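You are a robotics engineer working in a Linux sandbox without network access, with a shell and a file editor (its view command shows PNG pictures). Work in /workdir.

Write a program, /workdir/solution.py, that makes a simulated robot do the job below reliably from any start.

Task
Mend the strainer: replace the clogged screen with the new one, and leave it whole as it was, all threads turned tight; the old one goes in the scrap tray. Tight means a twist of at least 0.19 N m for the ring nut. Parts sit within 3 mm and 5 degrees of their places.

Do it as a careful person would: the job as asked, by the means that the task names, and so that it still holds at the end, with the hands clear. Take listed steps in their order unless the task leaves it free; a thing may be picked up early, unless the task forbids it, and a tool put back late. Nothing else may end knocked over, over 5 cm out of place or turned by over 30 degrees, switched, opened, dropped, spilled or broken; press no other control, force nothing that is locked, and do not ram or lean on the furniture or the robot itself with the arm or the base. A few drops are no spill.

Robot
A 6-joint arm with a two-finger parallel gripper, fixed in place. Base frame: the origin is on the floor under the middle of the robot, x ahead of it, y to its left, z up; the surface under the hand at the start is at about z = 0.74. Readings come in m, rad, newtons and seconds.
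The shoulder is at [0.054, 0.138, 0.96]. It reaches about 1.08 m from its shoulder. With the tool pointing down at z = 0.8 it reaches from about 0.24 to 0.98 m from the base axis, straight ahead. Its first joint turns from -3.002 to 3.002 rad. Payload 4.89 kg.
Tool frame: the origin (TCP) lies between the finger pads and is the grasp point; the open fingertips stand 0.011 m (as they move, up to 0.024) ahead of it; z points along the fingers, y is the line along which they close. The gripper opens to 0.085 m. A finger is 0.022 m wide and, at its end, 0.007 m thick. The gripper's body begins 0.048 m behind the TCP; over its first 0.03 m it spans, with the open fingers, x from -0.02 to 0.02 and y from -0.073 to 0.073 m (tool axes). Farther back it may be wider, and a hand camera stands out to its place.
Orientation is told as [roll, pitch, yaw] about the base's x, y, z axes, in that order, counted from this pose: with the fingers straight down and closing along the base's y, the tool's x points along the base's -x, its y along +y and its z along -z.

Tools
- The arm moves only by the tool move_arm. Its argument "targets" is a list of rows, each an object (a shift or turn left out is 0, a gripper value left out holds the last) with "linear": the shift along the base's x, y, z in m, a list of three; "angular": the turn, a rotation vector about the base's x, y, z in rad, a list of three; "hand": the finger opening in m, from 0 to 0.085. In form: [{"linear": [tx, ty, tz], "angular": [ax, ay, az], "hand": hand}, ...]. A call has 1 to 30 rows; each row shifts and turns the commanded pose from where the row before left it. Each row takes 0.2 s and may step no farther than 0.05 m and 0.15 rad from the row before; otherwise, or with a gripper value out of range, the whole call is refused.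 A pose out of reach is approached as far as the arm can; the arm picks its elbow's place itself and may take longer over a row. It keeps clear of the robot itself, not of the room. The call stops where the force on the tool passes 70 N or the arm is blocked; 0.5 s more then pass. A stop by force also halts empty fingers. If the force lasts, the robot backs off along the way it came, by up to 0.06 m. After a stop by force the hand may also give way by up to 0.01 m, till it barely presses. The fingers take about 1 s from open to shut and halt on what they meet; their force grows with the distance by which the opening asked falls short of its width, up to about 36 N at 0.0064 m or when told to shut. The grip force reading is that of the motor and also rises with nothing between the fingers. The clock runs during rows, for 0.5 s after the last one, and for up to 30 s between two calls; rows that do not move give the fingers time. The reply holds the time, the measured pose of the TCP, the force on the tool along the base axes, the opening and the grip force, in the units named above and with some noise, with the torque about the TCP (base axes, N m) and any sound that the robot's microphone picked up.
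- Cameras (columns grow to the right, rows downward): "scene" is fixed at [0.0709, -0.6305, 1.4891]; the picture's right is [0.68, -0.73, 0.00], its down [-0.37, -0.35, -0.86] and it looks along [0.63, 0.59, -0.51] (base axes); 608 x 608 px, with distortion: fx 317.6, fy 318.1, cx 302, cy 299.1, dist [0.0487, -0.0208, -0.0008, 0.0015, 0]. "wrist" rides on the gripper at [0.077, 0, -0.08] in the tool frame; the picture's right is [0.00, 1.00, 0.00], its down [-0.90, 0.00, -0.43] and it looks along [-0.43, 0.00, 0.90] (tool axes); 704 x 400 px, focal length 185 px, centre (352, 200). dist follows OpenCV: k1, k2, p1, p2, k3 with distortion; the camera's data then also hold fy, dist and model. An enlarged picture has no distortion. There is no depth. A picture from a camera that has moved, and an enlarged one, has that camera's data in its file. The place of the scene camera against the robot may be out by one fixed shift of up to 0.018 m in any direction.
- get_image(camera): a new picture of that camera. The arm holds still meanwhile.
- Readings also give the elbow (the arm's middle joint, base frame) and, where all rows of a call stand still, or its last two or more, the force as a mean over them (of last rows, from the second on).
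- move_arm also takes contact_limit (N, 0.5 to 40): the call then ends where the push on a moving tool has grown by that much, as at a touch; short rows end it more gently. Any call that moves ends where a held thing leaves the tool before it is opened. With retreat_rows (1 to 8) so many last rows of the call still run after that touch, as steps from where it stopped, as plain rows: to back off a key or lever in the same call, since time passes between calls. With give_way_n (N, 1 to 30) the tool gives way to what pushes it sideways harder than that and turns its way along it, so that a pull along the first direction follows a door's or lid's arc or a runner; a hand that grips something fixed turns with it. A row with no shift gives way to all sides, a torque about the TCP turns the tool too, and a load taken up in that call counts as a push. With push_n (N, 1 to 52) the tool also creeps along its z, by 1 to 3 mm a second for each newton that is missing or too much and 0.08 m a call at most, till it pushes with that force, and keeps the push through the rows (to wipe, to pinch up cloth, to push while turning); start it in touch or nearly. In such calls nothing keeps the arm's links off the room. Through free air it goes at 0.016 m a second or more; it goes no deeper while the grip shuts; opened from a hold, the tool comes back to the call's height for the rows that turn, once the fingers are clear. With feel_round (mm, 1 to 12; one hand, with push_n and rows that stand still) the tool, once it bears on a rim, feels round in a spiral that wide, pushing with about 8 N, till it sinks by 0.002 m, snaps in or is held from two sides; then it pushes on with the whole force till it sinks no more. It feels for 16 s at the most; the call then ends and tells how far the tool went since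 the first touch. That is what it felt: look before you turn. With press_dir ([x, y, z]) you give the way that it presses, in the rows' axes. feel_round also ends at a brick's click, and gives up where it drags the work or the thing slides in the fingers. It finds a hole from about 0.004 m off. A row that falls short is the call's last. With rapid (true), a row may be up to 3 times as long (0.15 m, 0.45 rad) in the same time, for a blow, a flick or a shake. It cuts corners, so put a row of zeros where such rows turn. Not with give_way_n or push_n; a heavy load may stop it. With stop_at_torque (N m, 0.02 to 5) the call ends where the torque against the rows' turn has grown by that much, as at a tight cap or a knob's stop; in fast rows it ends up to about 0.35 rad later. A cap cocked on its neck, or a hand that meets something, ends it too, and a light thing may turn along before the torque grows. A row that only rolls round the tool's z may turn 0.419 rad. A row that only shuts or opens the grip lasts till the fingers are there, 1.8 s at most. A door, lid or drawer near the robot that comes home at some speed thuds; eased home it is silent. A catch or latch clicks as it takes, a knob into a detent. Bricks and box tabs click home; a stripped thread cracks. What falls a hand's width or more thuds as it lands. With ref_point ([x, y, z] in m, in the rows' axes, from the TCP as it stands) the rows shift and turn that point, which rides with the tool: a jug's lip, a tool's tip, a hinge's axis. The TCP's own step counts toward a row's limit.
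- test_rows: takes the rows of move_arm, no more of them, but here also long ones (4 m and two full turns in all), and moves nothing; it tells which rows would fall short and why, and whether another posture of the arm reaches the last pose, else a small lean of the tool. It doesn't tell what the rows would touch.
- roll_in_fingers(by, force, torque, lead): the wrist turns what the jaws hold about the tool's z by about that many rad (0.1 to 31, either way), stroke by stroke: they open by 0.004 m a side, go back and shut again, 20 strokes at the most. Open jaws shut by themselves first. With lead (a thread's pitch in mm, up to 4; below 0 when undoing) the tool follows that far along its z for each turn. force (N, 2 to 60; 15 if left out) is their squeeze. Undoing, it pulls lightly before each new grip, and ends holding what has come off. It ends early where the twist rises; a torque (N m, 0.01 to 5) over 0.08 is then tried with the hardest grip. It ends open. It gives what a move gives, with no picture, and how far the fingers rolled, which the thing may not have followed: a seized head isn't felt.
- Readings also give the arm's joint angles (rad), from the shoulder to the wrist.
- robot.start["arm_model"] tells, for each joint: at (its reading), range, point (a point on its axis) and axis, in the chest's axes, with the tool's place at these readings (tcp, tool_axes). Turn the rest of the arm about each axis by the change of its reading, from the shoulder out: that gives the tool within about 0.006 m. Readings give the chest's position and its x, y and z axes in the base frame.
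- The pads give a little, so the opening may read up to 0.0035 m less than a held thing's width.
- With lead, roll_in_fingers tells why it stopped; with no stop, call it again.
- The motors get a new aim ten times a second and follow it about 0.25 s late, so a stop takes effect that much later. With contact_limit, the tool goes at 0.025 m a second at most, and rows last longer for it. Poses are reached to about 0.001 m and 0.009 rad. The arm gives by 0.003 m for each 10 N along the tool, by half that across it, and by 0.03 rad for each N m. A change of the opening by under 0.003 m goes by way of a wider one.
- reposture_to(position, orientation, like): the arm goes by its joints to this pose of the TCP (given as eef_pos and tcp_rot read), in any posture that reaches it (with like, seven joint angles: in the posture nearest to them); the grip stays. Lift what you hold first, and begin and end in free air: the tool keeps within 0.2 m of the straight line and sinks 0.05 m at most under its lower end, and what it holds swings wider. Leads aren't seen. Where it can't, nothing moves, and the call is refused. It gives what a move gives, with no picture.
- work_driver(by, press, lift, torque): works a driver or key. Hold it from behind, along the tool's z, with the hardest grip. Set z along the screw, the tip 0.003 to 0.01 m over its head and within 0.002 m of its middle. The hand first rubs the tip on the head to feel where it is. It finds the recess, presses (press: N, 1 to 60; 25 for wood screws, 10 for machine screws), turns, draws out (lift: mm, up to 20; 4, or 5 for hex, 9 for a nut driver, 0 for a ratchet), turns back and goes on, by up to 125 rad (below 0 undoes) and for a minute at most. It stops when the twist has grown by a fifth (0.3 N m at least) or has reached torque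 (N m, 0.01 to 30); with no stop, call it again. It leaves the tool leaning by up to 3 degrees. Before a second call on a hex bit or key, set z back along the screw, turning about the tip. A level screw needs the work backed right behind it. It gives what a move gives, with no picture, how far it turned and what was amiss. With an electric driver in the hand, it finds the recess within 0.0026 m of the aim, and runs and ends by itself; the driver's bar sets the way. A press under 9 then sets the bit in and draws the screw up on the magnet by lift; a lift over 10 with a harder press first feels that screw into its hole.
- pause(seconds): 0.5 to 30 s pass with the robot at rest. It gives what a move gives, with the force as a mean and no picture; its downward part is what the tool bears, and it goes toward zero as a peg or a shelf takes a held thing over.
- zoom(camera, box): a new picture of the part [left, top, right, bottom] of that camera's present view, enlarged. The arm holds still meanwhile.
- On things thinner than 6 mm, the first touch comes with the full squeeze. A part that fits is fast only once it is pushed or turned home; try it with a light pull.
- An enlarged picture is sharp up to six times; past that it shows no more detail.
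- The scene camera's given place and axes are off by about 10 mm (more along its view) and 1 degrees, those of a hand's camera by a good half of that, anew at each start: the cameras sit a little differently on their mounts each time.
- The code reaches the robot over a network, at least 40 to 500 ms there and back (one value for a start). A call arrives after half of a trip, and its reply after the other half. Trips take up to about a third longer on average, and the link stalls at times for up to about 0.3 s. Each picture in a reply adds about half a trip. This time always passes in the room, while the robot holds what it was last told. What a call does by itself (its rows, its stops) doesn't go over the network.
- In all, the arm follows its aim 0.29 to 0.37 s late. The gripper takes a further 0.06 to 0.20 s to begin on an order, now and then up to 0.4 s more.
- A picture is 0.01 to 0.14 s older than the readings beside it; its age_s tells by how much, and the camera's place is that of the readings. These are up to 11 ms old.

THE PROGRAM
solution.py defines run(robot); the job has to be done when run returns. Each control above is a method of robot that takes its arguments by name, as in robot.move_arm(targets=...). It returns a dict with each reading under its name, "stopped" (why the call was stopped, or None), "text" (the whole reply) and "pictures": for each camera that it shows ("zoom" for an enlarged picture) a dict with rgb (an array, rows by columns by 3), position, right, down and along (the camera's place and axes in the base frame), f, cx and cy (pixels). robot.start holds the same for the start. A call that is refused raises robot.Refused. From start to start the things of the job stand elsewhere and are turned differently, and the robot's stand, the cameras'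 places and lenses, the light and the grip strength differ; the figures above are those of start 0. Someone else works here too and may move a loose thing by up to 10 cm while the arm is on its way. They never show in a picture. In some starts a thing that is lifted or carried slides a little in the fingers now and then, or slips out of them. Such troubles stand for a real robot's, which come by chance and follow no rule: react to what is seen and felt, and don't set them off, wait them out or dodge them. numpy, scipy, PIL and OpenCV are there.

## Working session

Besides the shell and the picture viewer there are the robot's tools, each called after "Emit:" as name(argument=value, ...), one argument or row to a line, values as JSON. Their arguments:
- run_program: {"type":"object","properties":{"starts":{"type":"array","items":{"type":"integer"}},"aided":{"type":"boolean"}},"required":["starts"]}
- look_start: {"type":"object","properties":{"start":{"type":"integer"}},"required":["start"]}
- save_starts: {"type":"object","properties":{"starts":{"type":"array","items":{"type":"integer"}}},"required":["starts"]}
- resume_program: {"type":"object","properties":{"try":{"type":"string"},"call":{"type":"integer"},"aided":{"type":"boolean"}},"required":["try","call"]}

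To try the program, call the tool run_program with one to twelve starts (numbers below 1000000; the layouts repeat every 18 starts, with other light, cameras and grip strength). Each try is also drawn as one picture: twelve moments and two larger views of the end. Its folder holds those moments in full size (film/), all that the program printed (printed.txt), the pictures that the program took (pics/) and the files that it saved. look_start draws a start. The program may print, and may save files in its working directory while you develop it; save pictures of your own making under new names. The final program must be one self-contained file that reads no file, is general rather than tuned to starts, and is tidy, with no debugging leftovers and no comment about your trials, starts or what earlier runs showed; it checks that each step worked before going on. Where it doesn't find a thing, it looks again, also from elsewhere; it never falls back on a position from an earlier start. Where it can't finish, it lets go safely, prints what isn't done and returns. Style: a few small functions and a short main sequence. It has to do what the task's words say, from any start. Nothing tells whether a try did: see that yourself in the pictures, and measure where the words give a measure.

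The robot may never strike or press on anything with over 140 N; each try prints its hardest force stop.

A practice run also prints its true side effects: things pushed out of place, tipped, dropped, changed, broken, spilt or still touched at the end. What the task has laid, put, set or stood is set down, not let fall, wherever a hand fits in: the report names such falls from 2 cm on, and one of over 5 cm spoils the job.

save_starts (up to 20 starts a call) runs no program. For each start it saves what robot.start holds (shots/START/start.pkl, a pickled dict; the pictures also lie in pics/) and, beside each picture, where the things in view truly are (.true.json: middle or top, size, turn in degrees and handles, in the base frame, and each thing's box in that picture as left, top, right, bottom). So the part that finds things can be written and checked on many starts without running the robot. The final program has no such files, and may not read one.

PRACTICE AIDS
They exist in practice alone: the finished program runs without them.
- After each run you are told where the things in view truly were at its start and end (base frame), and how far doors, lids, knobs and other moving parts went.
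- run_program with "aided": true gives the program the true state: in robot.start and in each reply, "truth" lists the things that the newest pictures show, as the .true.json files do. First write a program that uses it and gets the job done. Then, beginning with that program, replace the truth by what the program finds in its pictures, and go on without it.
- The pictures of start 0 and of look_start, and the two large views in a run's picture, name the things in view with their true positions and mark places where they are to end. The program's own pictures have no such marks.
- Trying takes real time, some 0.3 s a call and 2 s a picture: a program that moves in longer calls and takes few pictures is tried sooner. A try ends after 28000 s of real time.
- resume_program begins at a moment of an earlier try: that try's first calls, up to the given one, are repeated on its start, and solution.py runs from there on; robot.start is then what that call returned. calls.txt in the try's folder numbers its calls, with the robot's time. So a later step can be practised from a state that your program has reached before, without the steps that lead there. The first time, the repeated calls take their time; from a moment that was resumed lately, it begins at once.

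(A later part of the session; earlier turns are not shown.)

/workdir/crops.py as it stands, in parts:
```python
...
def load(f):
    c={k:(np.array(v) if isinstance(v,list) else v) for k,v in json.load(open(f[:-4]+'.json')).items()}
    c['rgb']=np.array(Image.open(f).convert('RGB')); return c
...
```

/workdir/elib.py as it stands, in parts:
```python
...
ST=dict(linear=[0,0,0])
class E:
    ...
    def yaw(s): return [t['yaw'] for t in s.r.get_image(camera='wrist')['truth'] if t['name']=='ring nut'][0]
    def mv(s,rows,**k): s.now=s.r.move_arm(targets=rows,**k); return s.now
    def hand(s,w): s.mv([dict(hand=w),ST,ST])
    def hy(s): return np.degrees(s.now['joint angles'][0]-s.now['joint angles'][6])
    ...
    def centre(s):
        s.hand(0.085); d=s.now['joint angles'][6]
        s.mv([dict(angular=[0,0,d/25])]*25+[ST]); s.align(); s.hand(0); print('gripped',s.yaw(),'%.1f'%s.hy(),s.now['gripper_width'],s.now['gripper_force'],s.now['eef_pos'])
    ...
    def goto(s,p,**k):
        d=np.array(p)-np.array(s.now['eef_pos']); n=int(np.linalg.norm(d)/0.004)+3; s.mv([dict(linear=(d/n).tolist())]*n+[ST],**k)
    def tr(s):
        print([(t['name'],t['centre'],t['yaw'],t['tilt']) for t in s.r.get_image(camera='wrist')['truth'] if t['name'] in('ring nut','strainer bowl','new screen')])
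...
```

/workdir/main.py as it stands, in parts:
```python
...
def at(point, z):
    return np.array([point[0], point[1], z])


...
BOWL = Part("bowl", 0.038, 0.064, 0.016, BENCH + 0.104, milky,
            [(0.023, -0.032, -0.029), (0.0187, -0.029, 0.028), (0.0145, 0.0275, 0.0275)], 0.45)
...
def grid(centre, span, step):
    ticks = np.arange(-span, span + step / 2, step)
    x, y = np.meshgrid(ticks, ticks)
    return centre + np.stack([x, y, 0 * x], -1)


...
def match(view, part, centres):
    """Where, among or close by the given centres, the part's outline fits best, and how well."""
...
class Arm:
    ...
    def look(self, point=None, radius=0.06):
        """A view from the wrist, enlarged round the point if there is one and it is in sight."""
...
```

Emit:
resume_program(
  try="runs/019_start55",
  call=314,
  aided=true,
)

```text
start 55: the program ran to its end; ended at 1143 s after 209 calls; force stops 0; side effects: filter ring is still touched; picture: runs/028_start55/film.png
truly, at the start (base frame, m): new screen middle [0.523, 0.464, 0.776], turned -163.0 degrees; strainer bowl middle [0.663, 0.522, 0.844], turned -45.0 degrees; ring nut middle [0.663, 0.522, 0.811], turned -45.0 degrees; clogged screen middle [0.663, 0.522, 0.832], turned -45.0 degrees; scrap tray top [0.868, 0.246, 0.744], turned -45.0 degrees
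truly, at the end (base frame, m): new screen middle [0.663, 0.523, 0.832], turned -164.0 degrees; strainer bowl middle [0.664, 0.522, 0.844], turned 177.0 degrees; ring nut middle [0.663, 0.522, 0.811], turned -46.0 degrees; clogged screen middle [0.865, 0.243, 0.78], turned -38.0 degrees; leaflet middle [0.906, 0.663, 0.873], turned -52.0 degrees; scrap tray middle [0.868, 0.246, 0.755], turned -45.0 degrees
A: grip only
stop at -32.0
gripped -32.0 27.9 0.0567 29.4 [0.6629, 0.5216, 0.8321]
-34:-0.01 -35:0.61 F [-1.3, -0.1, 0.4]
-34:-0.36 -32:-0.02 -29:-0.03 -27:0.04 -26:-0.14 -24:-0.31 -22:-0.27 -20:-0.24 -18:-0.19 -16:-0.20 -14:-0.17 -12:-0.16 -10:-0.10 -8:-0.07 -6:-0.06 -4:-0.06 -2:-0.06 0:-0.01 F [0.3, -0.9, 0.5]
[('new screen', [0.663, 0.523, 0.832], -164.0, 0), ('strainer bowl', [0.663, 0.522, 0.844], -44.0, 0), ('ring nut', [0.663, 0.522, 0.812], 0.0, 0)]
B: turn bowl
stop at -27.0
gripped -27.0 32.9 0.0567 30.0 [0.6633, 0.5219, 0.8324]
-28:0.33 -30:0.34 -32:0.31 -34:0.55 F [0.4, 0.3, -0.4]
-33:-0.36 -31:-0.33 -29:-0.36 -27:-0.31 -25:-0.34 -23:-0.30 -21:-0.22 -19:-0.21 -17:-0.25 -15:-0.04 -13:-0.15 -11:-0.14 -9:-0.06 -7:-0.07 -5:-0.02 -3:-0.03 -1:-0.04 1:-0.07 F [0.7, -0.7, 2.9]
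[('new screen', [0.663, 0.523, 0.832], -164.0, 0), ('strainer bowl', [0.663, 0.522, 0.844], -30.0, 0), ('ring nut', [0.663, 0.522, 0.812], 1.0, 0)]
C: press bowl
[-2.8, -1.5, 11.2]
stop at -89.0
gripped -89.0 31.2 0.0571 29.5 [0.6633, 0.5219, 0.8317]
-89:0.42 -89:0.49 F [-0.3, 0.0, 0.1]
-89:-0.38 -88:-0.66 F [-0.4, -0.6, 0.7]
[('new screen', [0.663, 0.523, 0.832], -164.0, 0), ('strainer bowl', [0.664, 0.523, 0.844], 177.0, 0), ('ring nut', [0.663, 0.522, 0.811], -88.0, 0)]
D: shift bowl
[-0.3, -0.2, 0.1] [0.6647, 0.5215, 0.8601]
stop at -76.0
gripped -76.0 43.9 0.0568 29.1 [0.6637, 0.5217, 0.8323]
-78:0.26 -79:0.43 -80:0.54 F [-1.1, -0.5, 0.4]
-80:-0.12 -78:-0.26 -76:-0.05 -74:-0.10 -72:0.05 -70:0.05 -68:-0.07 -66:0.02 -64:-0.04 -62:-0.01 -60:-0.03 -58:-0.03 -56:0.05 -53:0.04 -51:-0.01 -49:0.01 -48:-0.04 -46:-0.04 F [3.7, -1.1, 1.5]
[('new screen', [0.663, 0.523, 0.832], -164.0, 0), ('strainer bowl', [0.664, 0.522, 0.844], 177.0, 0), ('ring nut', [0.663, 0.522, 0.811], -46.0, 0)]
```

```bash
cd /workdir; cat > e13.py <<'EOF'
def run(robot):
    e=E(robot); e.centre()
    def rep():
        rs=[robot.pause(seconds=1.5) for _ in range(3)]
        print(e.yaw(),'F',np.mean([r['contact_force'] for r in rs],0).round(2),'M',np.mean([r['moment'] for r in rs],0).round(2),'P',(np.mean([r['eef_pos'] for r in rs],0)*1000).round(2))
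    for sg in (-1,1):
      for i in range(11):
        e.mv([dict(angular=[0,0,sg*0.035]),ST]); rep()
EOF
cat elib.py e13.py > solution.py
```

```text
(no output)
```

Emit:
resume_program(
  try="runs/019_start55",
  call=314,
  aided=true,
)

```text
start 55: the program ran to its end; ended at 867 s after 116 calls; force stops 0; side effects: filter ring is still touched; picture: runs/029_start55/film.png
truly, at the start (base frame, m): new screen middle [0.523, 0.464, 0.776], turned -163.0 degrees; strainer bowl middle [0.663, 0.522, 0.844], turned -45.0 degrees; ring nut middle [0.663, 0.522, 0.811], turned -45.0 degrees; clogged screen middle [0.663, 0.522, 0.832], turned -45.0 degrees; scrap tray top [0.868, 0.246, 0.744], turned -45.0 degrees
truly, at the end (base frame, m): new screen middle [0.663, 0.523, 0.832], turned -164.0 degrees; strainer bowl middle [0.663, 0.522, 0.844], turned -44.0 degrees; ring nut middle [0.663, 0.522, 0.811], turned -14.0 degrees; clogged screen middle [0.865, 0.243, 0.78], turned -38.0 degrees; scrap tray top [0.868, 0.246, 0.744], turned -45.0 degrees; leaflet middle [0.906, 0.663, 0.873], turned -52.0 degrees; scrap tray middle [0.868, 0.246, 0.755], turned -45.0 degrees
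gripped -13.0 17.1 0.0568 29.2 [0.6639, 0.522, 0.8325]
-15.0 F [0.87 3.13 1.37] M [-0.02 -0.02  0.12] P [663.8 522.  832.5]
-17.0 F [0.8  3.77 0.2 ] M [-0.03 -0.03  0.17] P [663.8 522.  832.5]
-19.0 F [ 0.73  3.   -0.43] M [-0.06 -0.04  0.13] P [663.7  521.97 832.5 ]
-21.0 F [0.57 3.07 0.1 ] M [-0.05 -0.03  0.17] P [663.6 521.9 832.5]
-22.0 F [ 1.47  2.87 -0.  ] M [-0.04  0.    0.18] P [663.6 521.9 832.5]
-24.0 F [-0.2   0.5   0.27] M [-0.08  0.    0.21] P [663.5  522.   832.43]
-26.0 F [0.23 1.27 0.73] M [-0.23 -0.02  0.  ] P [663.5 522.  832.4]
-28.0 F [0.63 1.2  0.4 ] M [-0.3   0.03 -0.02] P [663.5 522.  832.3]
-30.0 F [0.57 0.9  0.17] M [-0.28 -0.02  0.  ] P [663.4 522.  832.3]
-32.0 F [1.9  4.3  0.17] M [-0.34 -0.01 -0.01] P [663.43 522.   832.3 ]
-34.0 F [0.8 1.  0.5] M [-0.26  0.02 -0.01] P [663.4 522.  832.2]
-33.0 F [ 0.7   1.13 -0.27] M [-0.31 -0.01  0.01] P [663.3 522.2 832.2]
-30.0 F [0.57 1.07 0.3 ] M [-0.29 -0.01  0.  ] P [663.33 522.2  832.2 ]
-29.0 F [0.33 1.13 0.07] M [-0.32  0.02  0.02] P [663.4 522.2 832.2]
-26.0 F [-3.2  1.2  0.6] M [-0.26  0.07  0.01] P [663.3 522.2 832.2]
-24.0 F [-3.4   0.87 -0.27] M [-0.06 -0.   -0.01] P [663.37 522.1  832.2 ]
-23.0 F [0.97 3.6  0.07] M [-0.08  0.01 -0.16] P [663.47 522.13 832.17]
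-21.0 F [0.8  0.7  0.23] M [-0.26 -0.01 -0.14] P [663.5 522.2 832.1]
-20.0 F [2.33 3.53 0.57] M [-0.13 -0.11 -0.21] P [663.67 522.2  832.13]
-17.0 F [1.67 2.53 0.8 ] M [-0.06 -0.08 -0.08] P [663.6  522.17 832.17]
-16.0 F [-0.1   0.7   0.37] M [-0.02  0.   -0.12] P [663.6 522.2 832.1]
-14.0 F [0.17 0.33 0.17] M [ 0.01  0.03 -0.03] P [663.7 522.2 832.2]
```

```bash
cd /workdir; cat >> elib.py <<'EOF'
    def P(s): return np.array(s.now['eef_pos'])
    def fine(s,p,tol=0.00015,n=8,gain=1.0):
        o=[]
        for i in range(n):
            d=np.array(p)-s.P(); o.append((d[:2]*1000).round(1).tolist())
            if np.linalg.norm(d[:2])<tol: break
            s.mv([dict(linear=(gain*d).tolist()),ST,ST])
        return o
    def turnto(s,deg):
        d=np.radians(deg-s.hy()); n=int(abs(d)/0.14)+1; s.mv([dict(angular=[0,0,d/n])]*n+[ST])
EOF
cat > e14.py <<'EOF'
def run(robot):
    e=E(robot); p0=np.array([0.6633,0.5218,0.832]); rng=np.random.default_rng(0)
    for yaw in (0,90,15,105,45):
        e.hand(0.085); e.turnto(yaw); c=np.array([-np.sin(np.radians(yaw)),np.cos(np.radians(yaw)),0])
        for off in (-0.0015,0,0.0015):
            e.hand(0.085); o=e.fine(p0+off*c); b=e.P(); e.hand(0); r=robot.pause(seconds=1)
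            print(yaw,off,len(o),o[-1],'before %.2f after %.2f F %.1f w %.4f'%((b-p0)@c*1000,(e.P()-p0)@c*1000,r['contact_force']@c,r['gripper_width']),e.now['tcp_rot'][:2])
    print(o)
EOF
cat elib.py e14.py > solution.py
```

```text
(no output)
```

Emit:
resume_program(
  try="runs/019_start55",
  call=60,
  aided=true,
)

```text
start 55: the program ran to its end; ended at 281 s after 130 calls; force stops 0; side effects: filter ring is still touched; picture: runs/030_start55/film.png
truly, at the start (base frame, m): new screen middle [0.523, 0.464, 0.776], turned -163.0 degrees; strainer bowl middle [0.663, 0.522, 0.844], turned -45.0 degrees; ring nut middle [0.663, 0.522, 0.811], turned -45.0 degrees; clogged screen middle [0.663, 0.522, 0.832], turned -45.0 degrees; scrap tray top [0.868, 0.246, 0.744], turned -45.0 degrees
truly, at the end (base frame, m): new screen middle [0.523, 0.464, 0.776], turned -163.0 degrees; strainer bowl middle [0.663, 0.522, 0.844], turned -45.0 degrees; ring nut middle [0.663, 0.522, 0.811], turned -45.0 degrees; clogged screen middle [0.663, 0.522, 0.832], turned -45.0 degrees; leaflet middle [0.906, 0.663, 0.873], turned -52.0 degrees; scrap tray middle [0.868, 0.246, 0.755], turned -45.0 degrees
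0 -0.0015 8 [0.1, -0.2] before -1.30 after 0.00 F 5.7 w 0.0552 [0.002, 0.002]
0 0 1 [-0.1, -0.1] before 0.10 after 0.00 F 0.1 w 0.0554 [0.0, 0.002]
0 0.0015 8 [0.3, -0.1] before 1.10 after 0.10 F -2.9 w 0.0552 [-0.004, 0.003]
90 -0.0015 4 [-0.1, 0.0] before -1.60 after -0.00 F 3.7 w 0.0552 [0.002, 0.002]
90 0 1 [0.0, 0.0] before 0.00 after 0.00 F -0.3 w 0.0550 [0.004, 0.002]
90 0.0015 8 [0.1, -0.1] before 1.60 after -0.10 F -4.5 w 0.0554 [-0.005, 0.002]
15 -0.0015 8 [-0.5, -0.2] before -2.43 after 0.07 F 6.8 w 0.0568 [0.0, -0.003]
15 0 1 [0.0, -0.1] before 0.10 after 0.07 F 0.0 w 0.0567 [-0.002, -0.001]
15 0.0015 4 [0.1, 0.0] before 1.48 after 0.21 F -5.4 w 0.0566 [-0.007, 0.0]
105 -0.0015 8 [0.4, 0.1] before -2.13 after -0.12 F 9.6 w 0.0567 [0.002, 0.0]
105 0 8 [0.7, -0.2] before -0.17 after 0.08 F 1.6 w 0.0566 [0.0, 0.0]
105 0.0015 7 [-0.1, 0.0] before 1.36 after 0.07 F -5.6 w 0.0569 [-0.003, -0.004]
45 -0.0015 3 [-0.0, 0.0] before -1.56 after 0.07 F 3.0 w 0.0565 [0.002, -0.002]
45 0 7 [-0.1, 0.0] before -0.07 after -0.07 F 0.4 w 0.0568 [0.0, -0.002]
45 0.0015 8 [0.6, 0.4] before 2.05 after 0.07 F -2.0 w 0.0566 [-0.005, -0.002]
[[-1.2, 1.1], [-0.4, -0.4], [-0.2, 0.6], [0.7, 0.3], [-0.4, -0.5], [-0.2, 0.5], [0.1, -0.5], [0.6, 0.4]]
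```

```bash
cd /workdir; cat >> elib.py <<'EOF'
    def law(s,p0):
        s.hand(0.085); s.goto(p0+[0,0,0.002])
        for i in range(3):
            s.now=s.r.roll_in_fingers(by=7,force=20,lead=3,torque=0.45)
            if s.now['stopped']: break
            s.goto(p0)
        y=s.yaw(); s.hand(0.085); s.goto(p0); s.turnto((y+15)%30); s.hand(0)
        o=[]
        for i in range(14):
            r=s.mv([dict(angular=[0,0,0.04]),ST,ST]); o.append('%.2f(%.1f)'%(-r['moment'][2],np.hypot(*r['moment'][:2])))
        print('  stop at',y,*o); s.tr()
    def loosen(s,p0):
        s.now=s.r.roll_in_fingers(by=-4,force=20,lead=-3); s.hand(0.085); s.goto(p0+[0,0,0.028])
    def place(s,p0,off,turn=0):
        top=p0+[0,0,0.028]
        s.hand(0.06); s.turnto(0); s.fine(top+off,n=5,gain=0.6); s.hand(0); y=s.P()[1]; s.hand(0.06)
        s.turnto(90); s.fine(top+off,n=5,gain=0.6); s.hand(0); rel=np.array([0,y-s.P()[1],0])
        if turn: s.turnto(90+turn)
        s.fine(top+off-rel,n=10,gain=0.6); print('bowl offset',((s.P()+rel-top)*1000).round(2),'F',s.now['contact_force'])
        s.hand(0.06)
EOF
cat > e15.py <<'EOF'
def run(robot):
    e=E(robot); p0=np.array([0.6633,0.5218,0.832])
    for off in ([0,0],[0,0],[0.4,0],[0,-0.4],[0,0],[0.8,0],[0,0.8],[0,0]):
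        e.loosen(p0); e.place(p0,np.r_[off,0]/1000); e.law(p0)
EOF
cat elib.py e15.py > solution.py
```

```text
(no output)
```

Emit:
resume_program(
  try="runs/019_start55",
  call=314,
  aided=true,
)

```text
start 55: the program ran to its end; ended at 1664 s after 382 calls; force stops 0; side effects: filter ring is still touched; picture: runs/031_start55/film.png
truly, at the start (base frame, m): new screen middle [0.523, 0.464, 0.776], turned -163.0 degrees; strainer bowl middle [0.663, 0.522, 0.844], turned -45.0 degrees; ring nut middle [0.663, 0.522, 0.811], turned -45.0 degrees; clogged screen middle [0.663, 0.522, 0.832], turned -45.0 degrees; scrap tray top [0.868, 0.246, 0.744], turned -45.0 degrees
truly, at the end (base frame, m): new screen middle [0.663, 0.523, 0.832], turned -164.0 degrees; strainer bowl middle [0.664, 0.521, 0.844], turned -45.0 degrees; ring nut middle [0.663, 0.522, 0.812], turned -7.0 degrees; clogged screen middle [0.865, 0.243, 0.78], turned -38.0 degrees; scrap tray top [0.868, 0.246, 0.744], turned -45.0 degrees; leaflet middle [0.906, 0.663, 0.873], turned -52.0 degrees; scrap tray middle [0.868, 0.246, 0.755], turned -45.0 degrees
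, 0.812], -4.0, 0)]
bowl offset [ 0.  -0.1  0. ] F [0.0, -0.8, 0.3]
  stop at -37.0 0.05(0.1) 0.02(0.1) 0.03(0.1) -0.06(0.5) -0.04(0.2) 0.28(0.0) 0.23(0.1) 0.20(0.0) 0.23(0.0) 0.19(0.0) 0.13(0.0) 0.13(0.0) 0.08(0.0) 0.05(0.0)
[('new screen', [0.663, 0.523, 0.832], -164.0, 0), ('strainer bowl', [0.663, 0.522, 0.844], -45.0, 0), ('ring nut', [0.663, 0.522, 0.812], -5.0, 0)]
bowl offset [ 0.5 -0.3 -0.6] F [0.2, -0.3, 0.0]
  stop at -33.0 -0.01(0.4) 0.04(0.4) 0.16(0.0) 0.31(0.0) 0.30(0.1) 0.26(0.0) 0.20(0.2) 0.20(0.0) 0.14(0.0) 0.11(0.0) 0.09(0.0) 0.07(0.0) -0.00(0.1) 0.04(0.1)
[('new screen', [0.663, 0.523, 0.832], -164.0, 0), ('strainer bowl', [0.664, 0.522, 0.844], -45.0, 0), ('ring nut', [0.663, 0.522, 0.812], -2.0, 0)]
bowl offset [ 0.  -0.4  0.3] F [0.0, -0.4, 3.0]
  stop at -34.0 -0.00(0.1) 0.04(0.1) 0.29(0.0) 0.33(0.0) 0.27(0.0) 0.28(0.0) 0.21(0.0) 0.20(0.0) 0.14(0.0) 0.12(0.0) 0.09(0.0) 0.05(0.0) 0.04(0.0) 0.05(0.3)
[('new screen', [0.663, 0.523, 0.832], -164.0, 0), ('strainer bowl', [0.663, 0.522, 0.844], -45.0, 0), ('ring nut', [0.663, 0.522, 0.812], -2.0, 0)]
bowl offset [ 0.5 -0.1  0. ] F [-1.1, 0.5, 0.5]
  stop at -35.0 0.01(0.1) 0.03(0.0) 0.03(0.1) -0.00(0.0) 0.29(0.0) 0.27(0.0) 0.24(0.0) 0.16(0.1) 0.18(0.0) 0.18(0.0) 0.07(0.2) 0.08(0.0) 0.05(0.0) 0.02(0.1)
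[('new screen', [0.663, 0.523, 0.832], -164.0, 0), ('strainer bowl', [0.664, 0.522, 0.844], -45.0, 0), ('ring nut', [0.663, 0.522, 0.812], -3.0, 0)]
bowl offset [ 0.9  0.  -0.5] F [1.0, -0.1, 1.2]
  stop at -89.0 0.67(0.6) 0.76(0.4) 0.93(0.3) 0.74(0.4) 0.60(0.2) 0.65(0.3) 0.50(0.3) 0.43(0.4) 0.29(0.5) 0.20(0.5) 0.26(0.0) 0.26(0.2) 0.05(0.4) 0.37(0.6)
[('new screen', [0.663, 0.523, 0.832], -164.0, 0), ('strainer bowl', [0.664, 0.522, 0.844], -44.0, 0), ('ring nut', [0.663, 0.522, 0.811], -87.0, 0)]
bowl offset [-0.1  0.8  0.6] F [-0.3, 2.1, 6.0]
  stop at -34.0 0.04(0.1) -0.03(0.5) 0.35(0.0) 0.33(0.0) 0.29(0.0) 0.28(0.0) 0.23(0.0) 0.16(0.0) 0.15(0.0) 0.13(0.1) 0.10(0.0) 0.09(0.0) 0.05(0.0) 0.02(0.1)
[('new screen', [0.663, 0.523, 0.832], -164.0, 0), ('strainer bowl', [0.663, 0.522, 0.844], -45.0, 0), ('ring nut', [0.663, 0.522, 0.812], -2.0, 0)]
bowl offset [ 0.1  0.3 -0.1] F [-0.5, 0.0, 0.0]
  stop at -39.0 0.08(0.0) 0.03(0.0) 0.01(0.1) -0.04(0.4) 0.03(0.4) 0.06(0.5) 0.31(0.0) 0.25(0.0) 0.26(0.0) 0.19(0.0) 0.15(0.0) 0.14(0.0) 0.10(0.0) 0.02(0.1)
[('new screen', [0.663, 0.523, 0.832], -164.0, 0), ('strainer bowl', [0.664, 0.521, 0.844], -45.0, 0), ('ring nut', [0.663, 0.522, 0.812], -7.0, 0)]
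```

```bash
cd /workdir; sed -i 's/print(.  stop at.,y,\*o); s.tr()/print("  stop at",y,*o,[(t["centre"][:2],t["yaw"]) for t in s.r.get_image(camera="wrist")["truth"] if t["name"]=="strainer bowl"])/' elib.py; cat > e16.py <<'EOF'
def run(robot):
    e=E(robot); p0=np.array([0.6633,0.5218,0.832])
    e.loosen(p0); e.law(p0)
    for off,turn in (([0,0],0),([0.5,0],0),([0,0],7),([0,0],8),([0.5,0],0),([0,0],-15),([0.9,0],0)):
        e.loosen(p0); e.place(p0,np.r_[off,0]/1000,turn); e.law(p0)
EOF
cat elib.py e16.py > solution.py
```

```text
(no output)
```

Emit:
resume_program(
  try="runs/019_start55",
  call=60,
  aided=true,
)

```text
start 55: the program ran to its end; ended at 1024 s after 353 calls; force stops 0; side effects: filter ring is still touched; picture: runs/032_start55/film.png
truly, at the start (base frame, m): new screen middle [0.523, 0.464, 0.776], turned -163.0 degrees; strainer bowl middle [0.663, 0.522, 0.844], turned -45.0 degrees; ring nut middle [0.663, 0.522, 0.811], turned -45.0 degrees; clogged screen middle [0.663, 0.522, 0.832], turned -45.0 degrees; scrap tray top [0.868, 0.246, 0.744], turned -45.0 degrees
truly, at the end (base frame, m): new screen middle [0.523, 0.464, 0.776], turned -163.0 degrees; strainer bowl middle [0.664, 0.523, 0.844], turned -45.0 degrees; ring nut middle [0.663, 0.522, 0.811], turned -40.0 degrees; clogged screen middle [0.663, 0.522, 0.832], turned -45.0 degrees; scrap tray top [0.868, 0.246, 0.744], turned -45.0 degrees; leaflet middle [0.906, 0.663, 0.873], turned -52.0 degrees; scrap tray middle [0.868, 0.246, 0.755], turned -45.0 degrees
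  stop at -45.0 0.36(0.0) 0.35(0.0) 0.34(0.0) 0.32(0.0) 0.33(0.0) 0.22(0.0) 0.20(0.1) 0.22(0.0) 0.13(0.0) 0.12(0.0) 0.09(0.0) 0.06(0.1) 0.03(0.1) 0.01(0.0) [([0.663, 0.522], -45.0)]
bowl offset [ 0.  -0.1  0.1] F [0.2, -0.3, 0.1]
  stop at -44.0 0.35(0.0) 0.33(0.0) 0.32(0.0) 0.26(0.0) 0.01(0.0) 0.02(0.2) 0.17(0.0) 0.16(0.1) 0.11(0.0) 0.05(0.0) 0.08(0.0) 0.04(0.0) 0.05(0.1) 0.05(0.0) [([0.663, 0.522], -45.0)]
bowl offset [ 0.9 -0.   0.5] F [0.0, 2.1, 5.6]
  stop at -41.0 0.04(0.2) 0.03(0.1) 0.01(0.4) -0.01(0.4) 0.06(0.4) -0.02(0.2) -0.01(0.2) -0.02(0.1) -0.02(0.4) 0.06(0.2) 0.01(0.1) 0.03(0.0) 0.05(0.1) 0.07(0.0) [([0.664, 0.522], -45.0)]
bowl offset [ 0.  -0.1  0.5] F [-0.3, 0.2, 0.5]
  stop at -45.0 0.35(0.0) 0.33(0.0) 0.34(0.0) 0.31(0.0) 0.28(0.0) 0.25(0.2) 0.24(0.1) 0.18(0.0) 0.12(0.0) 0.10(0.0) 0.08(0.0) 0.04(0.0) 0.04(0.0) 0.07(0.0) [([0.663, 0.522], -38.0)]
bowl offset [-0.1  0.4 -0.1] F [0.3, 0.1, 2.9]
  stop at -54.0 0.02(0.3) -0.00(0.4) 0.04(0.5) -0.00(0.5) -0.03(0.4) 0.01(0.4) 0.07(0.4) 0.06(0.2) -0.03(0.2) -0.09(0.7) -0.08(0.7) -0.00(0.1) 0.03(0.6) 0.02(0.2) [([0.663, 0.522], -31.0)]
bowl offset [ 0.5 -0.1  0.7] F [0.2, 0.4, 0.3]
  stop at -45.0 0.32(0.0) 0.37(0.0) 0.34(0.1) 0.29(0.0) 0.25(0.0) 0.27(0.0) 0.22(0.0) 0.18(0.1) 0.12(0.0) 0.11(0.0) 0.09(0.1) 0.06(0.0) 0.07(0.0) 0.03(0.0) [([0.663, 0.522], -31.0)]
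bowl offset [-0.1  0.1  0. ] F [0.4, -0.6, -0.4]
  stop at -45.0 0.09(0.3) -0.06(0.2) -0.01(0.1) 0.02(0.4) -0.04(0.2) -0.04(0.4) -0.00(0.2) 0.02(0.2) -0.01(0.3) 0.01(0.2) -0.06(0.3) 0.01(0.0) 0.03(0.0) 0.02(0.5) [([0.663, 0.523], -45.0)]
bowl offset [0.8 0.2 0. ] F [0.4, 0.4, -0.6]
  stop at -72.0 0.04(0.1) 0.04(0.2) -0.01(0.4) -0.08(0.4) 0.04(0.2) -0.02(0.6) -0.02(0.4) -0.02(0.3) -0.02(0.2) 0.03(0.7) -0.01(0.6) 0.02(0.2) 0.02(0.2) -0.04(0.6) [([0.664, 0.523], -45.0)]
```

```bash
cd /workdir; cat > e17.py <<'EOF'
def run(robot):
    e=E(robot); p0=np.array([0.6633,0.5218,0.832])
    def sw(step,n):
        o=[]
        for i in range(n):
            r=e.mv([dict(angular=[0,0,step]),ST,ST]); o.append('%d:%.2f(%.1f,%.1f)'%(e.yaw(),r['moment'][2],*r['moment'][:2]))
        print(*o,r['contact_force'],r['eef_pos'])
    for dz,hy in ((0.004,0),(0,0),(-0.002,0),(0,90),(0.004,90)):
        e.hand(0.085); e.turnto((e.yaw()+15)%30+hy); e.fine(p0+[0,0,dz],n=4,gain=0.6); e.hand(0); print('dz',dz,hy,e.now['gripper_width'])
        sw(-0.05,7); e.mv([dict(angular=[0,0,0.05])]*7+[ST])
EOF
cat elib.py e17.py > solution.py
```

```text
(no output)
```

Emit:
resume_program(
  try="runs/019_start55",
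  call=314,
  aided=true,
)

```text
start 55: the program ran to its end; ended at 805 s after 111 calls; force stops 0; side effects: filter ring is still touched; picture: runs/033_start55/film.png
truly, at the start (base frame, m): new screen middle [0.523, 0.464, 0.776], turned -163.0 degrees; strainer bowl middle [0.663, 0.522, 0.844], turned -45.0 degrees; ring nut middle [0.663, 0.522, 0.811], turned -45.0 degrees; clogged screen middle [0.663, 0.522, 0.832], turned -45.0 degrees; scrap tray top [0.868, 0.246, 0.744], turned -45.0 degrees
truly, at the end (base frame, m): new screen middle [0.663, 0.523, 0.832], turned -164.0 degrees; strainer bowl middle [0.663, 0.522, 0.844], turned -44.0 degrees; ring nut middle [0.663, 0.522, 0.811], turned -14.0 degrees; clogged screen middle [0.865, 0.243, 0.78], turned -38.0 degrees; leaflet middle [0.906, 0.663, 0.873], turned -52.0 degrees; scrap tray middle [0.868, 0.246, 0.755], turned -45.0 degrees
dz 0.004 0 0.0551
-16:0.18(0.0,-0.0) -19:0.22(0.0,-0.0) -21:0.26(0.0,0.0) -24:0.32(-0.0,0.0) -28:0.02(0.0,0.0) -30:0.05(0.0,0.0) -33:0.03(0.0,-0.1) [-1.9, 0.3, 0.7] [0.6631, 0.5221, 0.8361]
dz 0 0 0.0554
-16:0.16(-0.0,-0.0) -19:0.20(0.0,0.0) -21:0.23(0.0,0.0) -24:0.27(-0.0,0.0) -27:0.04(0.0,-0.0) -30:0.05(0.0,-0.1) -33:0.04(-0.3,-0.1) [1.0, 1.1, -0.1] [0.6633, 0.522, 0.8328]
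dz -0.002 0 0.0553
-16:0.17(0.0,0.0) -18:0.24(0.2,-0.1) -21:0.24(0.2,-0.1) -24:0.29(-0.0,-0.0) -28:0.04(0.0,0.0) -30:0.04(0.3,-0.1) -33:0.04(-0.1,-0.1) [1.9, 4.8, 0.0] [0.6638, 0.5218, 0.83]
dz 0 90 0.0553
-16:0.19(-0.0,0.0) -19:0.21(-0.0,0.0) -22:0.27(-0.0,0.0) -25:0.30(0.0,-0.0) -28:0.03(-0.0,-0.0) -31:-0.05(0.2,0.2) -33:-0.01(-0.2,-0.2) [0.3, -1.2, 0.3] [0.6631, 0.5221, 0.8308]
dz 0.004 90 0.0552
-16:0.20(0.0,0.0) -19:0.22(-0.0,0.0) -22:0.28(0.0,0.0) -25:0.03(0.0,-0.1) -28:0.02(-0.1,-0.2) -31:-0.03(0.2,0.2) -34:0.01(0.1,0.1) [2.6, 2.7, -0.2] [0.663, 0.522, 0.8357]
```

```bash
cd /workdir; cat > ana2.py <<'EOF'
import pickle,glob,sys,re
for d in sorted(sum((glob.glob(f'runs/{a}_start*') for a in sys.argv[1:]),[])):
    try: M,V=pickle.load(open(d+'/matches.pkl','rb'))
    except Exception as e: print(d,'no'); continue
    log=open(d+'/log.txt').read()
    on=[v for v in V if v['held']=='ring nut' and 'ring nut' in v['now'] and v['truth']['ring nut']['centre'][2]>0.85]
    last=V[-1]['truth']
    a=on[-1]['truth']['ring nut']['yaw'] if on else None
    r=last['ring nut']; b=last['strainer bowl']
    rolls=re.findall(r'fingers rolled: ([\d.]+)',log)
    print(d[5:],'on',a,'end',r['yaw'],'diff',None if a is None else (r['yaw']-a+180)%360-180,'z',r['centre'][2],'bowl',b['yaw'],[round((x-y)*1000) for x,y in zip(b['centre'][:2],r['centre'][:2])],rolls)
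EOF
python3 ana2.py 017 018 019
```

```text
017_start27 on -44.0 end -43.0 diff 1.0 z 0.811 bowl -44.0 [1, 0] ['18.326', '0.506']
017_start34 on -44.0 end 168.0 diff -148.0 z 0.811 bowl -44.0 [1, 0] ['18.326', '2.251']
017_start35 on -44.0 end -41.0 diff 3.0 z 0.811 bowl -45.0 [1, 0] ['18.5', '0.349']
017_start37 on -45.0 end -91.0 diff -46.0 z 0.811 bowl -45.0 [1, 0] ['18.675', '0.663']
017_start38 on -45.0 end 154.0 diff -161.0 z 0.811 bowl -45.0 [0, 0] ['18.5', '3.176']
017_start39 on -45.0 end -87.0 diff -42.0 z 0.811 bowl -45.0 [0, 0] ['18.326', '1.501']
017_start40 on -44.0 end 167.0 diff -149.0 z 0.811 bowl -45.0 [1, -1] ['18.326', '2.234']
017_start41 on -39.0 end -40.0 diff -1.0 z 0.811 bowl -44.0 [0, 1] ['18.5', '0.541']
017_start42 on -44.0 end 137.0 diff -179.0 z 0.811 bowl -45.0 [1, -1] ['18.326', '3.543']
017_start43 on -45.0 end -43.0 diff 2.0 z 0.811 bowl -45.0 [0, 1] ['18.5', '0.401']
017_start44 on -38.0 end -44.0 diff -6.0 z 0.811 bowl -50.0 [0, 1] ['18.5', '0.628']
017_start45 on -45.0 end -43.0 diff 2.0 z 0.811 bowl -46.0 [1, 0] ['18.326', '0.332']
018_start46 on -45.0 end -88.0 diff -43.0 z 0.811 bowl -45.0 [0, 0] ['18.5', '1.065']
018_start47 on -30.0 end -80.0 diff -50.0 z 0.811 bowl -45.0 [0, 0] ['18.5', '1.065']
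018_start49 on -44.0 end -89.0 diff -45.0 z 0.811 bowl -47.0 [0, 0] ['18.5', '1.152']
018_start50 on -45.0 end -45.0 diff 0.0 z 0.811 bowl -54.0 [0, 0] ['18.5', '0.122']
018_start51 on -45.0 end -63.0 diff -18.0 z 0.811 bowl -39.0 [0, 0] ['18.5', '0.75']
018_start52 on -44.0 end -88.0 diff -44.0 z 0.811 bowl -45.0 [0, -1] ['18.326', '1.466']
018_start53 on -44.0 end -86.0 diff -42.0 z 0.811 bowl -46.0 [0, -1] ['18.5', '1.187']
018_start54 on -45.0 end -87.0 diff -42.0 z 0.811 bowl -46.0 [1, 0] ['18.675', '0.698']
019_start50 on -52.0 end -109.0 diff -57.0 z 0.811 bowl -51.0 [1, 0] ['18.5', '1.065']
019_start51 on -45.0 end -44.0 diff 1.0 z 0.811 bowl -45.0 [0, 0] ['18.5', '0.297']
019_start55 on -39.0 end -40.0 diff -1.0 z 0.811 bowl -45.0 [1, 0] ['18.5', '0.454']
019_start56 on -45.0 end -91.0 diff -46.0 z 0.811 bowl -45.0 [0, 0] ['18.5', '1.065']
019_start57 on -44.0 end -41.0 diff 3.0 z 0.811 bowl -45.0 [-1, 0] ['18.326', '0.506']
019_start58 on -44.0 end -55.0 diff -11.0 z 0.811 bowl -57.0 [0, 0] ['18.326', '0.89']
```

```bash
cd /workdir; cat > e18.py <<'EOF'
def run(robot):
    e=E(robot); p0=np.array([0.6633,0.5218,0.832])
    def sw(step,n):
        o=[]
        for i in range(n):
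            r=e.mv([dict(angular=[0,0,step],linear=[0,0,step*0.003/6.283]),ST,ST]); m=[r['moment']]+[e.mv([ST])['moment'] for _ in range(2)]
            o.append('%d:%.2f(%.1f)'%(y0+e.hy()-h0,r['moment'][2],np.linalg.norm(np.array(m)[:,:2],axis=1).max()))
        print(*o,r['contact_force'],r['eef_pos'])
    def grip(z):
        nonlocal y0,h0
        e.hand(0.085); y0=e.yaw(); e.turnto((y0+15)%30); e.fine(p0+[0,0,z],n=4,gain=0.6); e.hand(0); h0=e.hy()
    y0=h0=0
    grip(0); sw(-0.05,6); e.tr()
    e.hand(0.085); e.goto(p0+[0,0,0.028]); e.turnto(0); e.hand(0); print('bowl gripped',e.P(),e.now['contact_force'],e.now['gripper_width'])
    for d in (0.0007,)*4+(-0.0007,)*8+(0.0007,)*4:
        r=e.mv([dict(linear=[0,d,0]),ST,ST]); print('%.1f:%.1f'%((e.P()-p0)[1]*1000,r['contact_force'][1]),end=' ')
    print(); e.fine(p0+[0,0,0.028],gain=0.6); print(e.P())
    for d in (0.05,)*6+(-0.05,)*6:
        r=e.mv([dict(angular=[0,0,d]),ST,ST]); print('%.2f'%r['moment'][2],end=' ')
    print(); e.tr()
    grip(0); sw(0.05,45); e.tr()
EOF
cat elib.py e18.py > solution.py
```

```text
(no output)
```

Emit:
resume_program(
  try="runs/019_start55",
  call=314,
  aided=true,
)

```text
start 55: the program ran to its end; ended at 933 s after 212 calls; force stops 0; side effects: filter ring is still touched; picture: runs/034_start55/film.png
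truly, at the start (base frame, m): new screen middle [0.523, 0.464, 0.776], turned -163.0 degrees; strainer bowl middle [0.663, 0.522, 0.844], turned -45.0 degrees; ring nut middle [0.663, 0.522, 0.811], turned -45.0 degrees; clogged screen middle [0.663, 0.522, 0.832], turned -45.0 degrees; scrap tray top [0.868, 0.246, 0.744], turned -45.0 degrees
truly, at the end (base frame, m): new screen middle [0.663, 0.523, 0.832], turned -164.0 degrees; strainer bowl middle [0.663, 0.521, 0.844], turned -44.0 degrees; ring nut middle [0.663, 0.522, 0.812], turned 98.0 degrees; clogged screen middle [0.865, 0.243, 0.78], turned -38.0 degrees; leaflet middle [0.906, 0.663, 0.873], turned -52.0 degrees; scrap tray middle [0.868, 0.246, 0.755], turned -45.0 degrees
-15:0.18(0.1) -18:0.23(0.0) -21:0.21(0.0) -23:0.28(0.0) -27:0.00(0.3) -30:0.06(0.4) [-0.6, 1.3, -0.1] [0.6636, 0.522, 0.8322]
[('new screen', [0.663, 0.523, 0.832], -164.0, 0), ('strainer bowl', [0.663, 0.522, 0.844], -44.0, 0), ('ring nut', [0.663, 0.522, 0.811], -30.0, 0)]
bowl gripped [0.6637 0.5219 0.8599] [0.7, -0.6, 0.3] 0.0364
1.3:-0.7 1.5:-2.4 1.5:-2.2 1.7:-5.6 1.5:-3.3 1.5:-3.4 1.3:-0.8 0.3:0.1 -0.4:1.1 -0.4:1.7 -0.6:2.8 -0.8:5.6 -0.7:3.7 -0.7:3.8 -0.4:0.9 -0.4:0.4 
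[0.6633 0.5222 0.86  ]
0.02 0.00 -0.01 -0.03 0.00 0.00 0.00 0.03 0.04 -0.01 0.01 0.01 
[('new screen', [0.663, 0.523, 0.832], -164.0, 0), ('strainer bowl', [0.663, 0.521, 0.844], -44.0, 0), ('ring nut', [0.663, 0.522, 0.811], -30.0, 0)]
-27:-0.06(0.6) -24:0.03(0.6) -21:-0.03(0.2) -18:-0.02(0.2) -16:-0.22(0.1) -13:-0.13(0.1) -9:-0.04(0.2) -7:-0.02(0.1) -4:-0.06(0.2) -1:-0.02(0.1) 1:-0.02(0.3) 4:0.02(0.5) 7:-0.02(0.6) 9:0.00(0.5) 12:-0.02(0.5) 15:-0.01(0.3) 18:-0.01(0.2) 21:-0.04(0.2) 24:-0.04(0.3) 27:0.00(0.3) 29:-0.01(0.3) 32:-0.06(0.2) 35:-0.05(0.3) 38:0.00(0.2) 41:-0.03(0.1) 44:-0.06(0.1) 47:-0.06(0.0) 49:-0.05(0.1) 52:-0.07(0.1) 55:-0.07(0.1) 58:-0.03(0.1) 61:-0.02(0.0) 64:-0.07(0.1) 67:-0.04(0.2) 69:0.00(0.1) 72:-0.03(0.3) 75:0.00(0.5) 78:-0.09(0.4) 81:-0.06(0.4) 84:-0.01(0.4) 87:0.00(0.1) 89:-0.05(0.3) 92:-0.04(0.5) 95:-0.01(0.3) 98:-0.04(0.4) [-2.7, 2.1, 3.6] [0.663, 0.5219, 0.8339]
[('new screen', [0.663, 0.523, 0.832], -164.0, 0), ('strainer bowl', [0.663, 0.521, 0.844], -44.0, 0), ('ring nut', [0.663, 0.522, 0.812], 98.0, 0)]
```

```bash
cd /workdir; cat > e19.py <<'EOF'
def run(robot):
    e=E(robot); p0=np.array([0.6633,0.5218,0.832]); top=p0+[0,0,0.028]
    e.hand(0.085); e.goto(top)
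    for yaw in (0,90,180,-90,45,15):
        e.hand(0.06); e.turnto(yaw); e.fine(top,n=4,gain=0.6); e.hand(0); c=np.array([-np.sin(np.radians(yaw)),np.cos(np.radians(yaw)),0])
        print(yaw,'w',e.now['gripper_width'],'P',((e.P()-top)*1000).round(1),end=' | ')
        for d,n in ((0.0008,3),(-0.0008,6)):
            o=[]
            for i in range(n):
                r=e.mv([dict(linear=(d*c).tolist()),ST,ST]); o.append('%.1f:%.1f'%((e.P()-top)@c*1000,r['contact_force']@c))
            print(*o[-2:],end=' | ')
        e.fine(top,gain=0.6); print(((e.P()-top)*1000).round(1),[(t["centre"],t["yaw"],t['tilt']) for t in robot.get_image(camera="wrist")["truth"] if t["name"]=="strainer bowl"])
    e.hand(0.06); e.goto(top+[0,0,0.06]); 
    robot.zoom(camera='wrist',box=[292,130,412,250])
EOF
cat elib.py e19.py > solution.py
```

```text
(no output)
```

Emit:
resume_program(
  try="runs/019_start55",
  call=60,
  aided=true,
)

```text
start 55: the program crashed; ended at 181 s after 75 calls; force stops 0; side effects: none; picture: runs/035_start55/film.png
truly, at the start (base frame, m): new screen middle [0.523, 0.464, 0.776], turned -163.0 degrees; strainer bowl middle [0.663, 0.522, 0.844], turned -45.0 degrees; ring nut middle [0.663, 0.522, 0.811], turned -45.0 degrees; clogged screen middle [0.663, 0.522, 0.832], turned -45.0 degrees; scrap tray top [0.868, 0.246, 0.744], turned -45.0 degrees
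truly, at the end (base frame, m): new screen middle [0.523, 0.464, 0.776], turned -163.0 degrees; strainer bowl middle [0.663, 0.522, 0.844], turned -45.0 degrees; ring nut middle [0.663, 0.522, 0.811], turned -45.0 degrees; clogged screen middle [0.663, 0.522, 0.832], turned -45.0 degrees; leaflet middle [0.906, 0.663, 0.873], turned -52.0 degrees; scrap tray middle [0.868, 0.246, 0.755], turned -45.0 degrees
0 w 0.0363 P [0.5 0.1 0. ] | 0.8:0.4 1.6:-2.0 | -1.4:0.3 -1.5:2.4 | [ 0.  -0.2 -0.3] [([0.663, 0.521, 0.844], -45.0, 0)]
90 w 0.0362 P [0.1 0.  0. ] | 1.6:-1.8 1.7:-2.5 | -0.8:0.6 -1.5:2.4 | [-0.2  0.6  0.2] [([0.663, 0.522, 0.844], -45.0, 0)]
180 w 0.0363 P [-0.5 -0.1  0.1] | 1.5:-0.3 1.8:-2.4 | -1.5:1.3 -1.7:2.1 | [-0.3  0.5  0.1] [([0.663, 0.522, 0.844], -45.0, 0)]
Traceback (most recent call last):
  File "solution.py", line 71, in run
    e.hand(0.06); e.turnto(yaw); e.fine(top,n=4,gain=0.6); e.hand(0); c=np.array([-np.sin(np.radians(yaw)),np.cos(np.radians(yaw)),0])
                  ~~~~~~~~^^^^^
  File "solution.py", line 46, in turnto
    d=np.radians(deg-s.hy()); n=int(abs(d)/0.14)+1; s.mv([dict(angular=[0,0,d/n])]*n+[ST])
                                                    ~~~~^^^^^^^^^^^^^^^^^^^^^^^^^^^^^^^^^^
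  File "solution.py", line 6, in mv
    def mv(s,rows,**k): s.now=s.r.move_arm(targets=rows,**k); return s.now
                              ~~~~~~~~~~~~^^^^^^^^^^^^^^^^^^
Refused: the rows must be a list of 1 to 30 entries
```

```bash
cd /workdir; cat > e20.py <<'EOF'
_run=run
def run(robot):
    e=E(robot); p0=np.array([0.6633,0.5218,0.832]); ref=[0]
    def meas(tag):
        e.hand(0.085); e.goto(at(p0,0.9)); e.turnto(45); e.goto(at(p0,0.9))
        a=Arm(robot); a.now=e.now; v=a.look(at(p0,0.85),0.045)
        b=match(v,BOWL,grid(at(p0,BOWL.seat),0.012,0.003))[0]
        if tag=='ref': ref[0]=b
        print('  ',tag,((b-ref[0])[:2]*1000).round(2),[(t["centre"][:2],t["yaw"]) for t in robot.get_image(camera="wrist")["truth"] if t["name"]=="strainer bowl"])
    meas('ref'); meas('again')
    for i in range(6):
        e.hand(0.085); e.goto(p0); e.loosen(p0); e.place(p0,np.r_[0.0008*np.cos(i),0.0008*np.sin(i),0]); e.place(p0,np.zeros(3)); meas('placed'); e.law(p0); meas('after')
EOF
cat main.py elib.py e20.py > solution.py
```

```text
(no output)
```

Emit:
resume_program(
  try="runs/019_start55",
  call=60,
  aided=true,
)

```text
start 55: the program ran to its end; ended at 1227 s after 535 calls; force stops 0; side effects: none; picture: runs/036_start55/film.png
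truly, at the start (base frame, m): new screen middle [0.523, 0.464, 0.776], turned -163.0 degrees; strainer bowl middle [0.663, 0.522, 0.844], turned -45.0 degrees; ring nut middle [0.663, 0.522, 0.811], turned -45.0 degrees; clogged screen middle [0.663, 0.522, 0.832], turned -45.0 degrees; scrap tray top [0.868, 0.246, 0.744], turned -45.0 degrees
truly, at the end (base frame, m): new screen middle [0.523, 0.464, 0.776], turned -163.0 degrees; strainer bowl middle [0.664, 0.521, 0.844], turned -45.0 degrees; ring nut middle [0.663, 0.522, 0.812], turned -13.0 degrees; clogged screen middle [0.663, 0.522, 0.832], turned -45.0 degrees; scrap tray top [0.868, 0.246, 0.744], turned -45.0 degrees; leaflet middle [0.906, 0.663, 0.873], turned -52.0 degrees; scrap tray middle [0.868, 0.246, 0.755], turned -45.0 degrees
   ref [0. 0.] [([0.663, 0.522], -45.0)]
   again [-0.05  0.16] [([0.663, 0.522], -45.0)]
bowl offset [0.7 0.2 0. ] F [-0.9, 0.2, 0.2]
bowl offset [-0.1  0.3  0.5] F [-1.2, -0.4, 6.1]
   placed [0.27 0.21] [([0.663, 0.522], -45.0)]
  stop at -45.0 0.32(0.0) 0.35(0.0) 0.34(0.0) 0.32(0.0) 0.26(0.0) 0.25(0.0) 0.21(0.0) 0.20(0.0) 0.11(0.0) 0.12(0.0) 0.03(0.0) 0.06(0.0) 0.06(0.0) 0.02(0.0) [([0.663, 0.522], -45.0)]
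   after [-0.06  0.  ] [([0.663, 0.522], -45.0)]
bowl offset [-0.2  0.9  0.1] F [0.8, -0.3, 2.3]
bowl offset [0.  0.  0.4] F [-1.2, -0.8, 0.4]
   placed [0.55 0.24] [([0.664, 0.522], -45.0)]
  stop at -45.0 0.38(0.0) 0.34(0.0) 0.33(0.0) 0.31(0.0) 0.02(0.1) 0.01(0.2) 0.02(0.2) 0.18(0.0) 0.15(0.0) 0.07(0.0) 0.10(0.0) 0.07(0.0) 0.03(0.1) 0.02(0.0) [([0.664, 0.522], -45.0)]
   after [0.31 0.07] [([0.664, 0.522], -45.0)]
bowl offset [-0.2  0.6  0.3] F [0.4, -0.2, 4.0]
bowl offset [-0.1  0.1  0. ] F [1.3, 0.7, 2.5]
   placed [0.75 0.07] [([0.663, 0.521], -45.0)]
  stop at -41.0 0.26(0.0) -0.00(0.1) -0.03(0.3) -0.07(0.2) -0.01(0.4) 0.03(0.6) -0.02(0.2) 0.11(0.0) 0.08(0.0) 0.08(0.1) 0.04(0.0) 0.03(0.0) 0.02(0.0) 0.04(0.0) [([0.663, 0.521], -45.0)]
   after [ 0.47 -0.65] [([0.663, 0.521], -45.0)]
bowl offset [-0.6  0.3 -0.1] F [-0.1, -0.4, -0.4]
bowl offset [-0.1 -0.1 -0.1] F [1.1, -0.3, 0.5]
   placed [ 1.05 -0.52] [([0.664, 0.521], -45.0)]
  stop at -73.0 0.03(0.1) 0.02(0.6) 0.03(0.6) 0.03(0.5) 0.05(0.1) 0.05(0.5) 0.01(0.2) -0.04(0.2) 0.02(0.9) 0.02(0.7) 0.05(0.2) -0.04(0.3) 0.05(0.6) -0.04(0.4) [([0.664, 0.521], -45.0)]
   after [ 0.72 -0.6 ] [([0.664, 0.521], -45.0)]
bowl offset [-0.7 -0.6  0.4] F [-1.9, 6.4, 4.0]
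bowl offset [ 0.  -0.1 -0.3] F [0.3, 0.1, 0.0]
   placed [ 0.83 -0.48] [([0.664, 0.521], -45.0)]
  stop at -73.0 -0.02(0.1) -0.03(0.2) -0.02(0.4) -0.07(0.4) -0.07(0.5) -0.03(0.5) -0.04(0.2) 0.04(0.5) 0.04(0.3) 0.07(0.2) 0.01(0.2) -0.00(0.1) -0.03(0.4) -0.04(0.5) [([0.664, 0.521], -45.0)]
   after [ 0.68 -0.7 ] [([0.664, 0.521], -45.0)]
bowl offset [ 0.  -0.7 -0.3] F [-6.3, 3.4, -0.6]
bowl offset [0.  0.1 0. ] F [0.5, 0.9, 0.7]
   placed [ 0.79 -0.5 ] [([0.664, 0.521], -45.0)]
  stop at -45.0 0.29(0.1) 0.04(0.0) 0.02(0.1) 0.03(0.1) 0.05(0.0) 0.07(0.0) 0.03(0.0) 0.01(0.3) 0.02(0.3) -0.02(0.2) 0.06(0.7) 0.02(0.6) 0.08(0.8) -0.01(0.8) [([0.664, 0.521], -45.0)]
   after [ 0.97 -0.33] [([0.664, 0.521], -45.0)]
```

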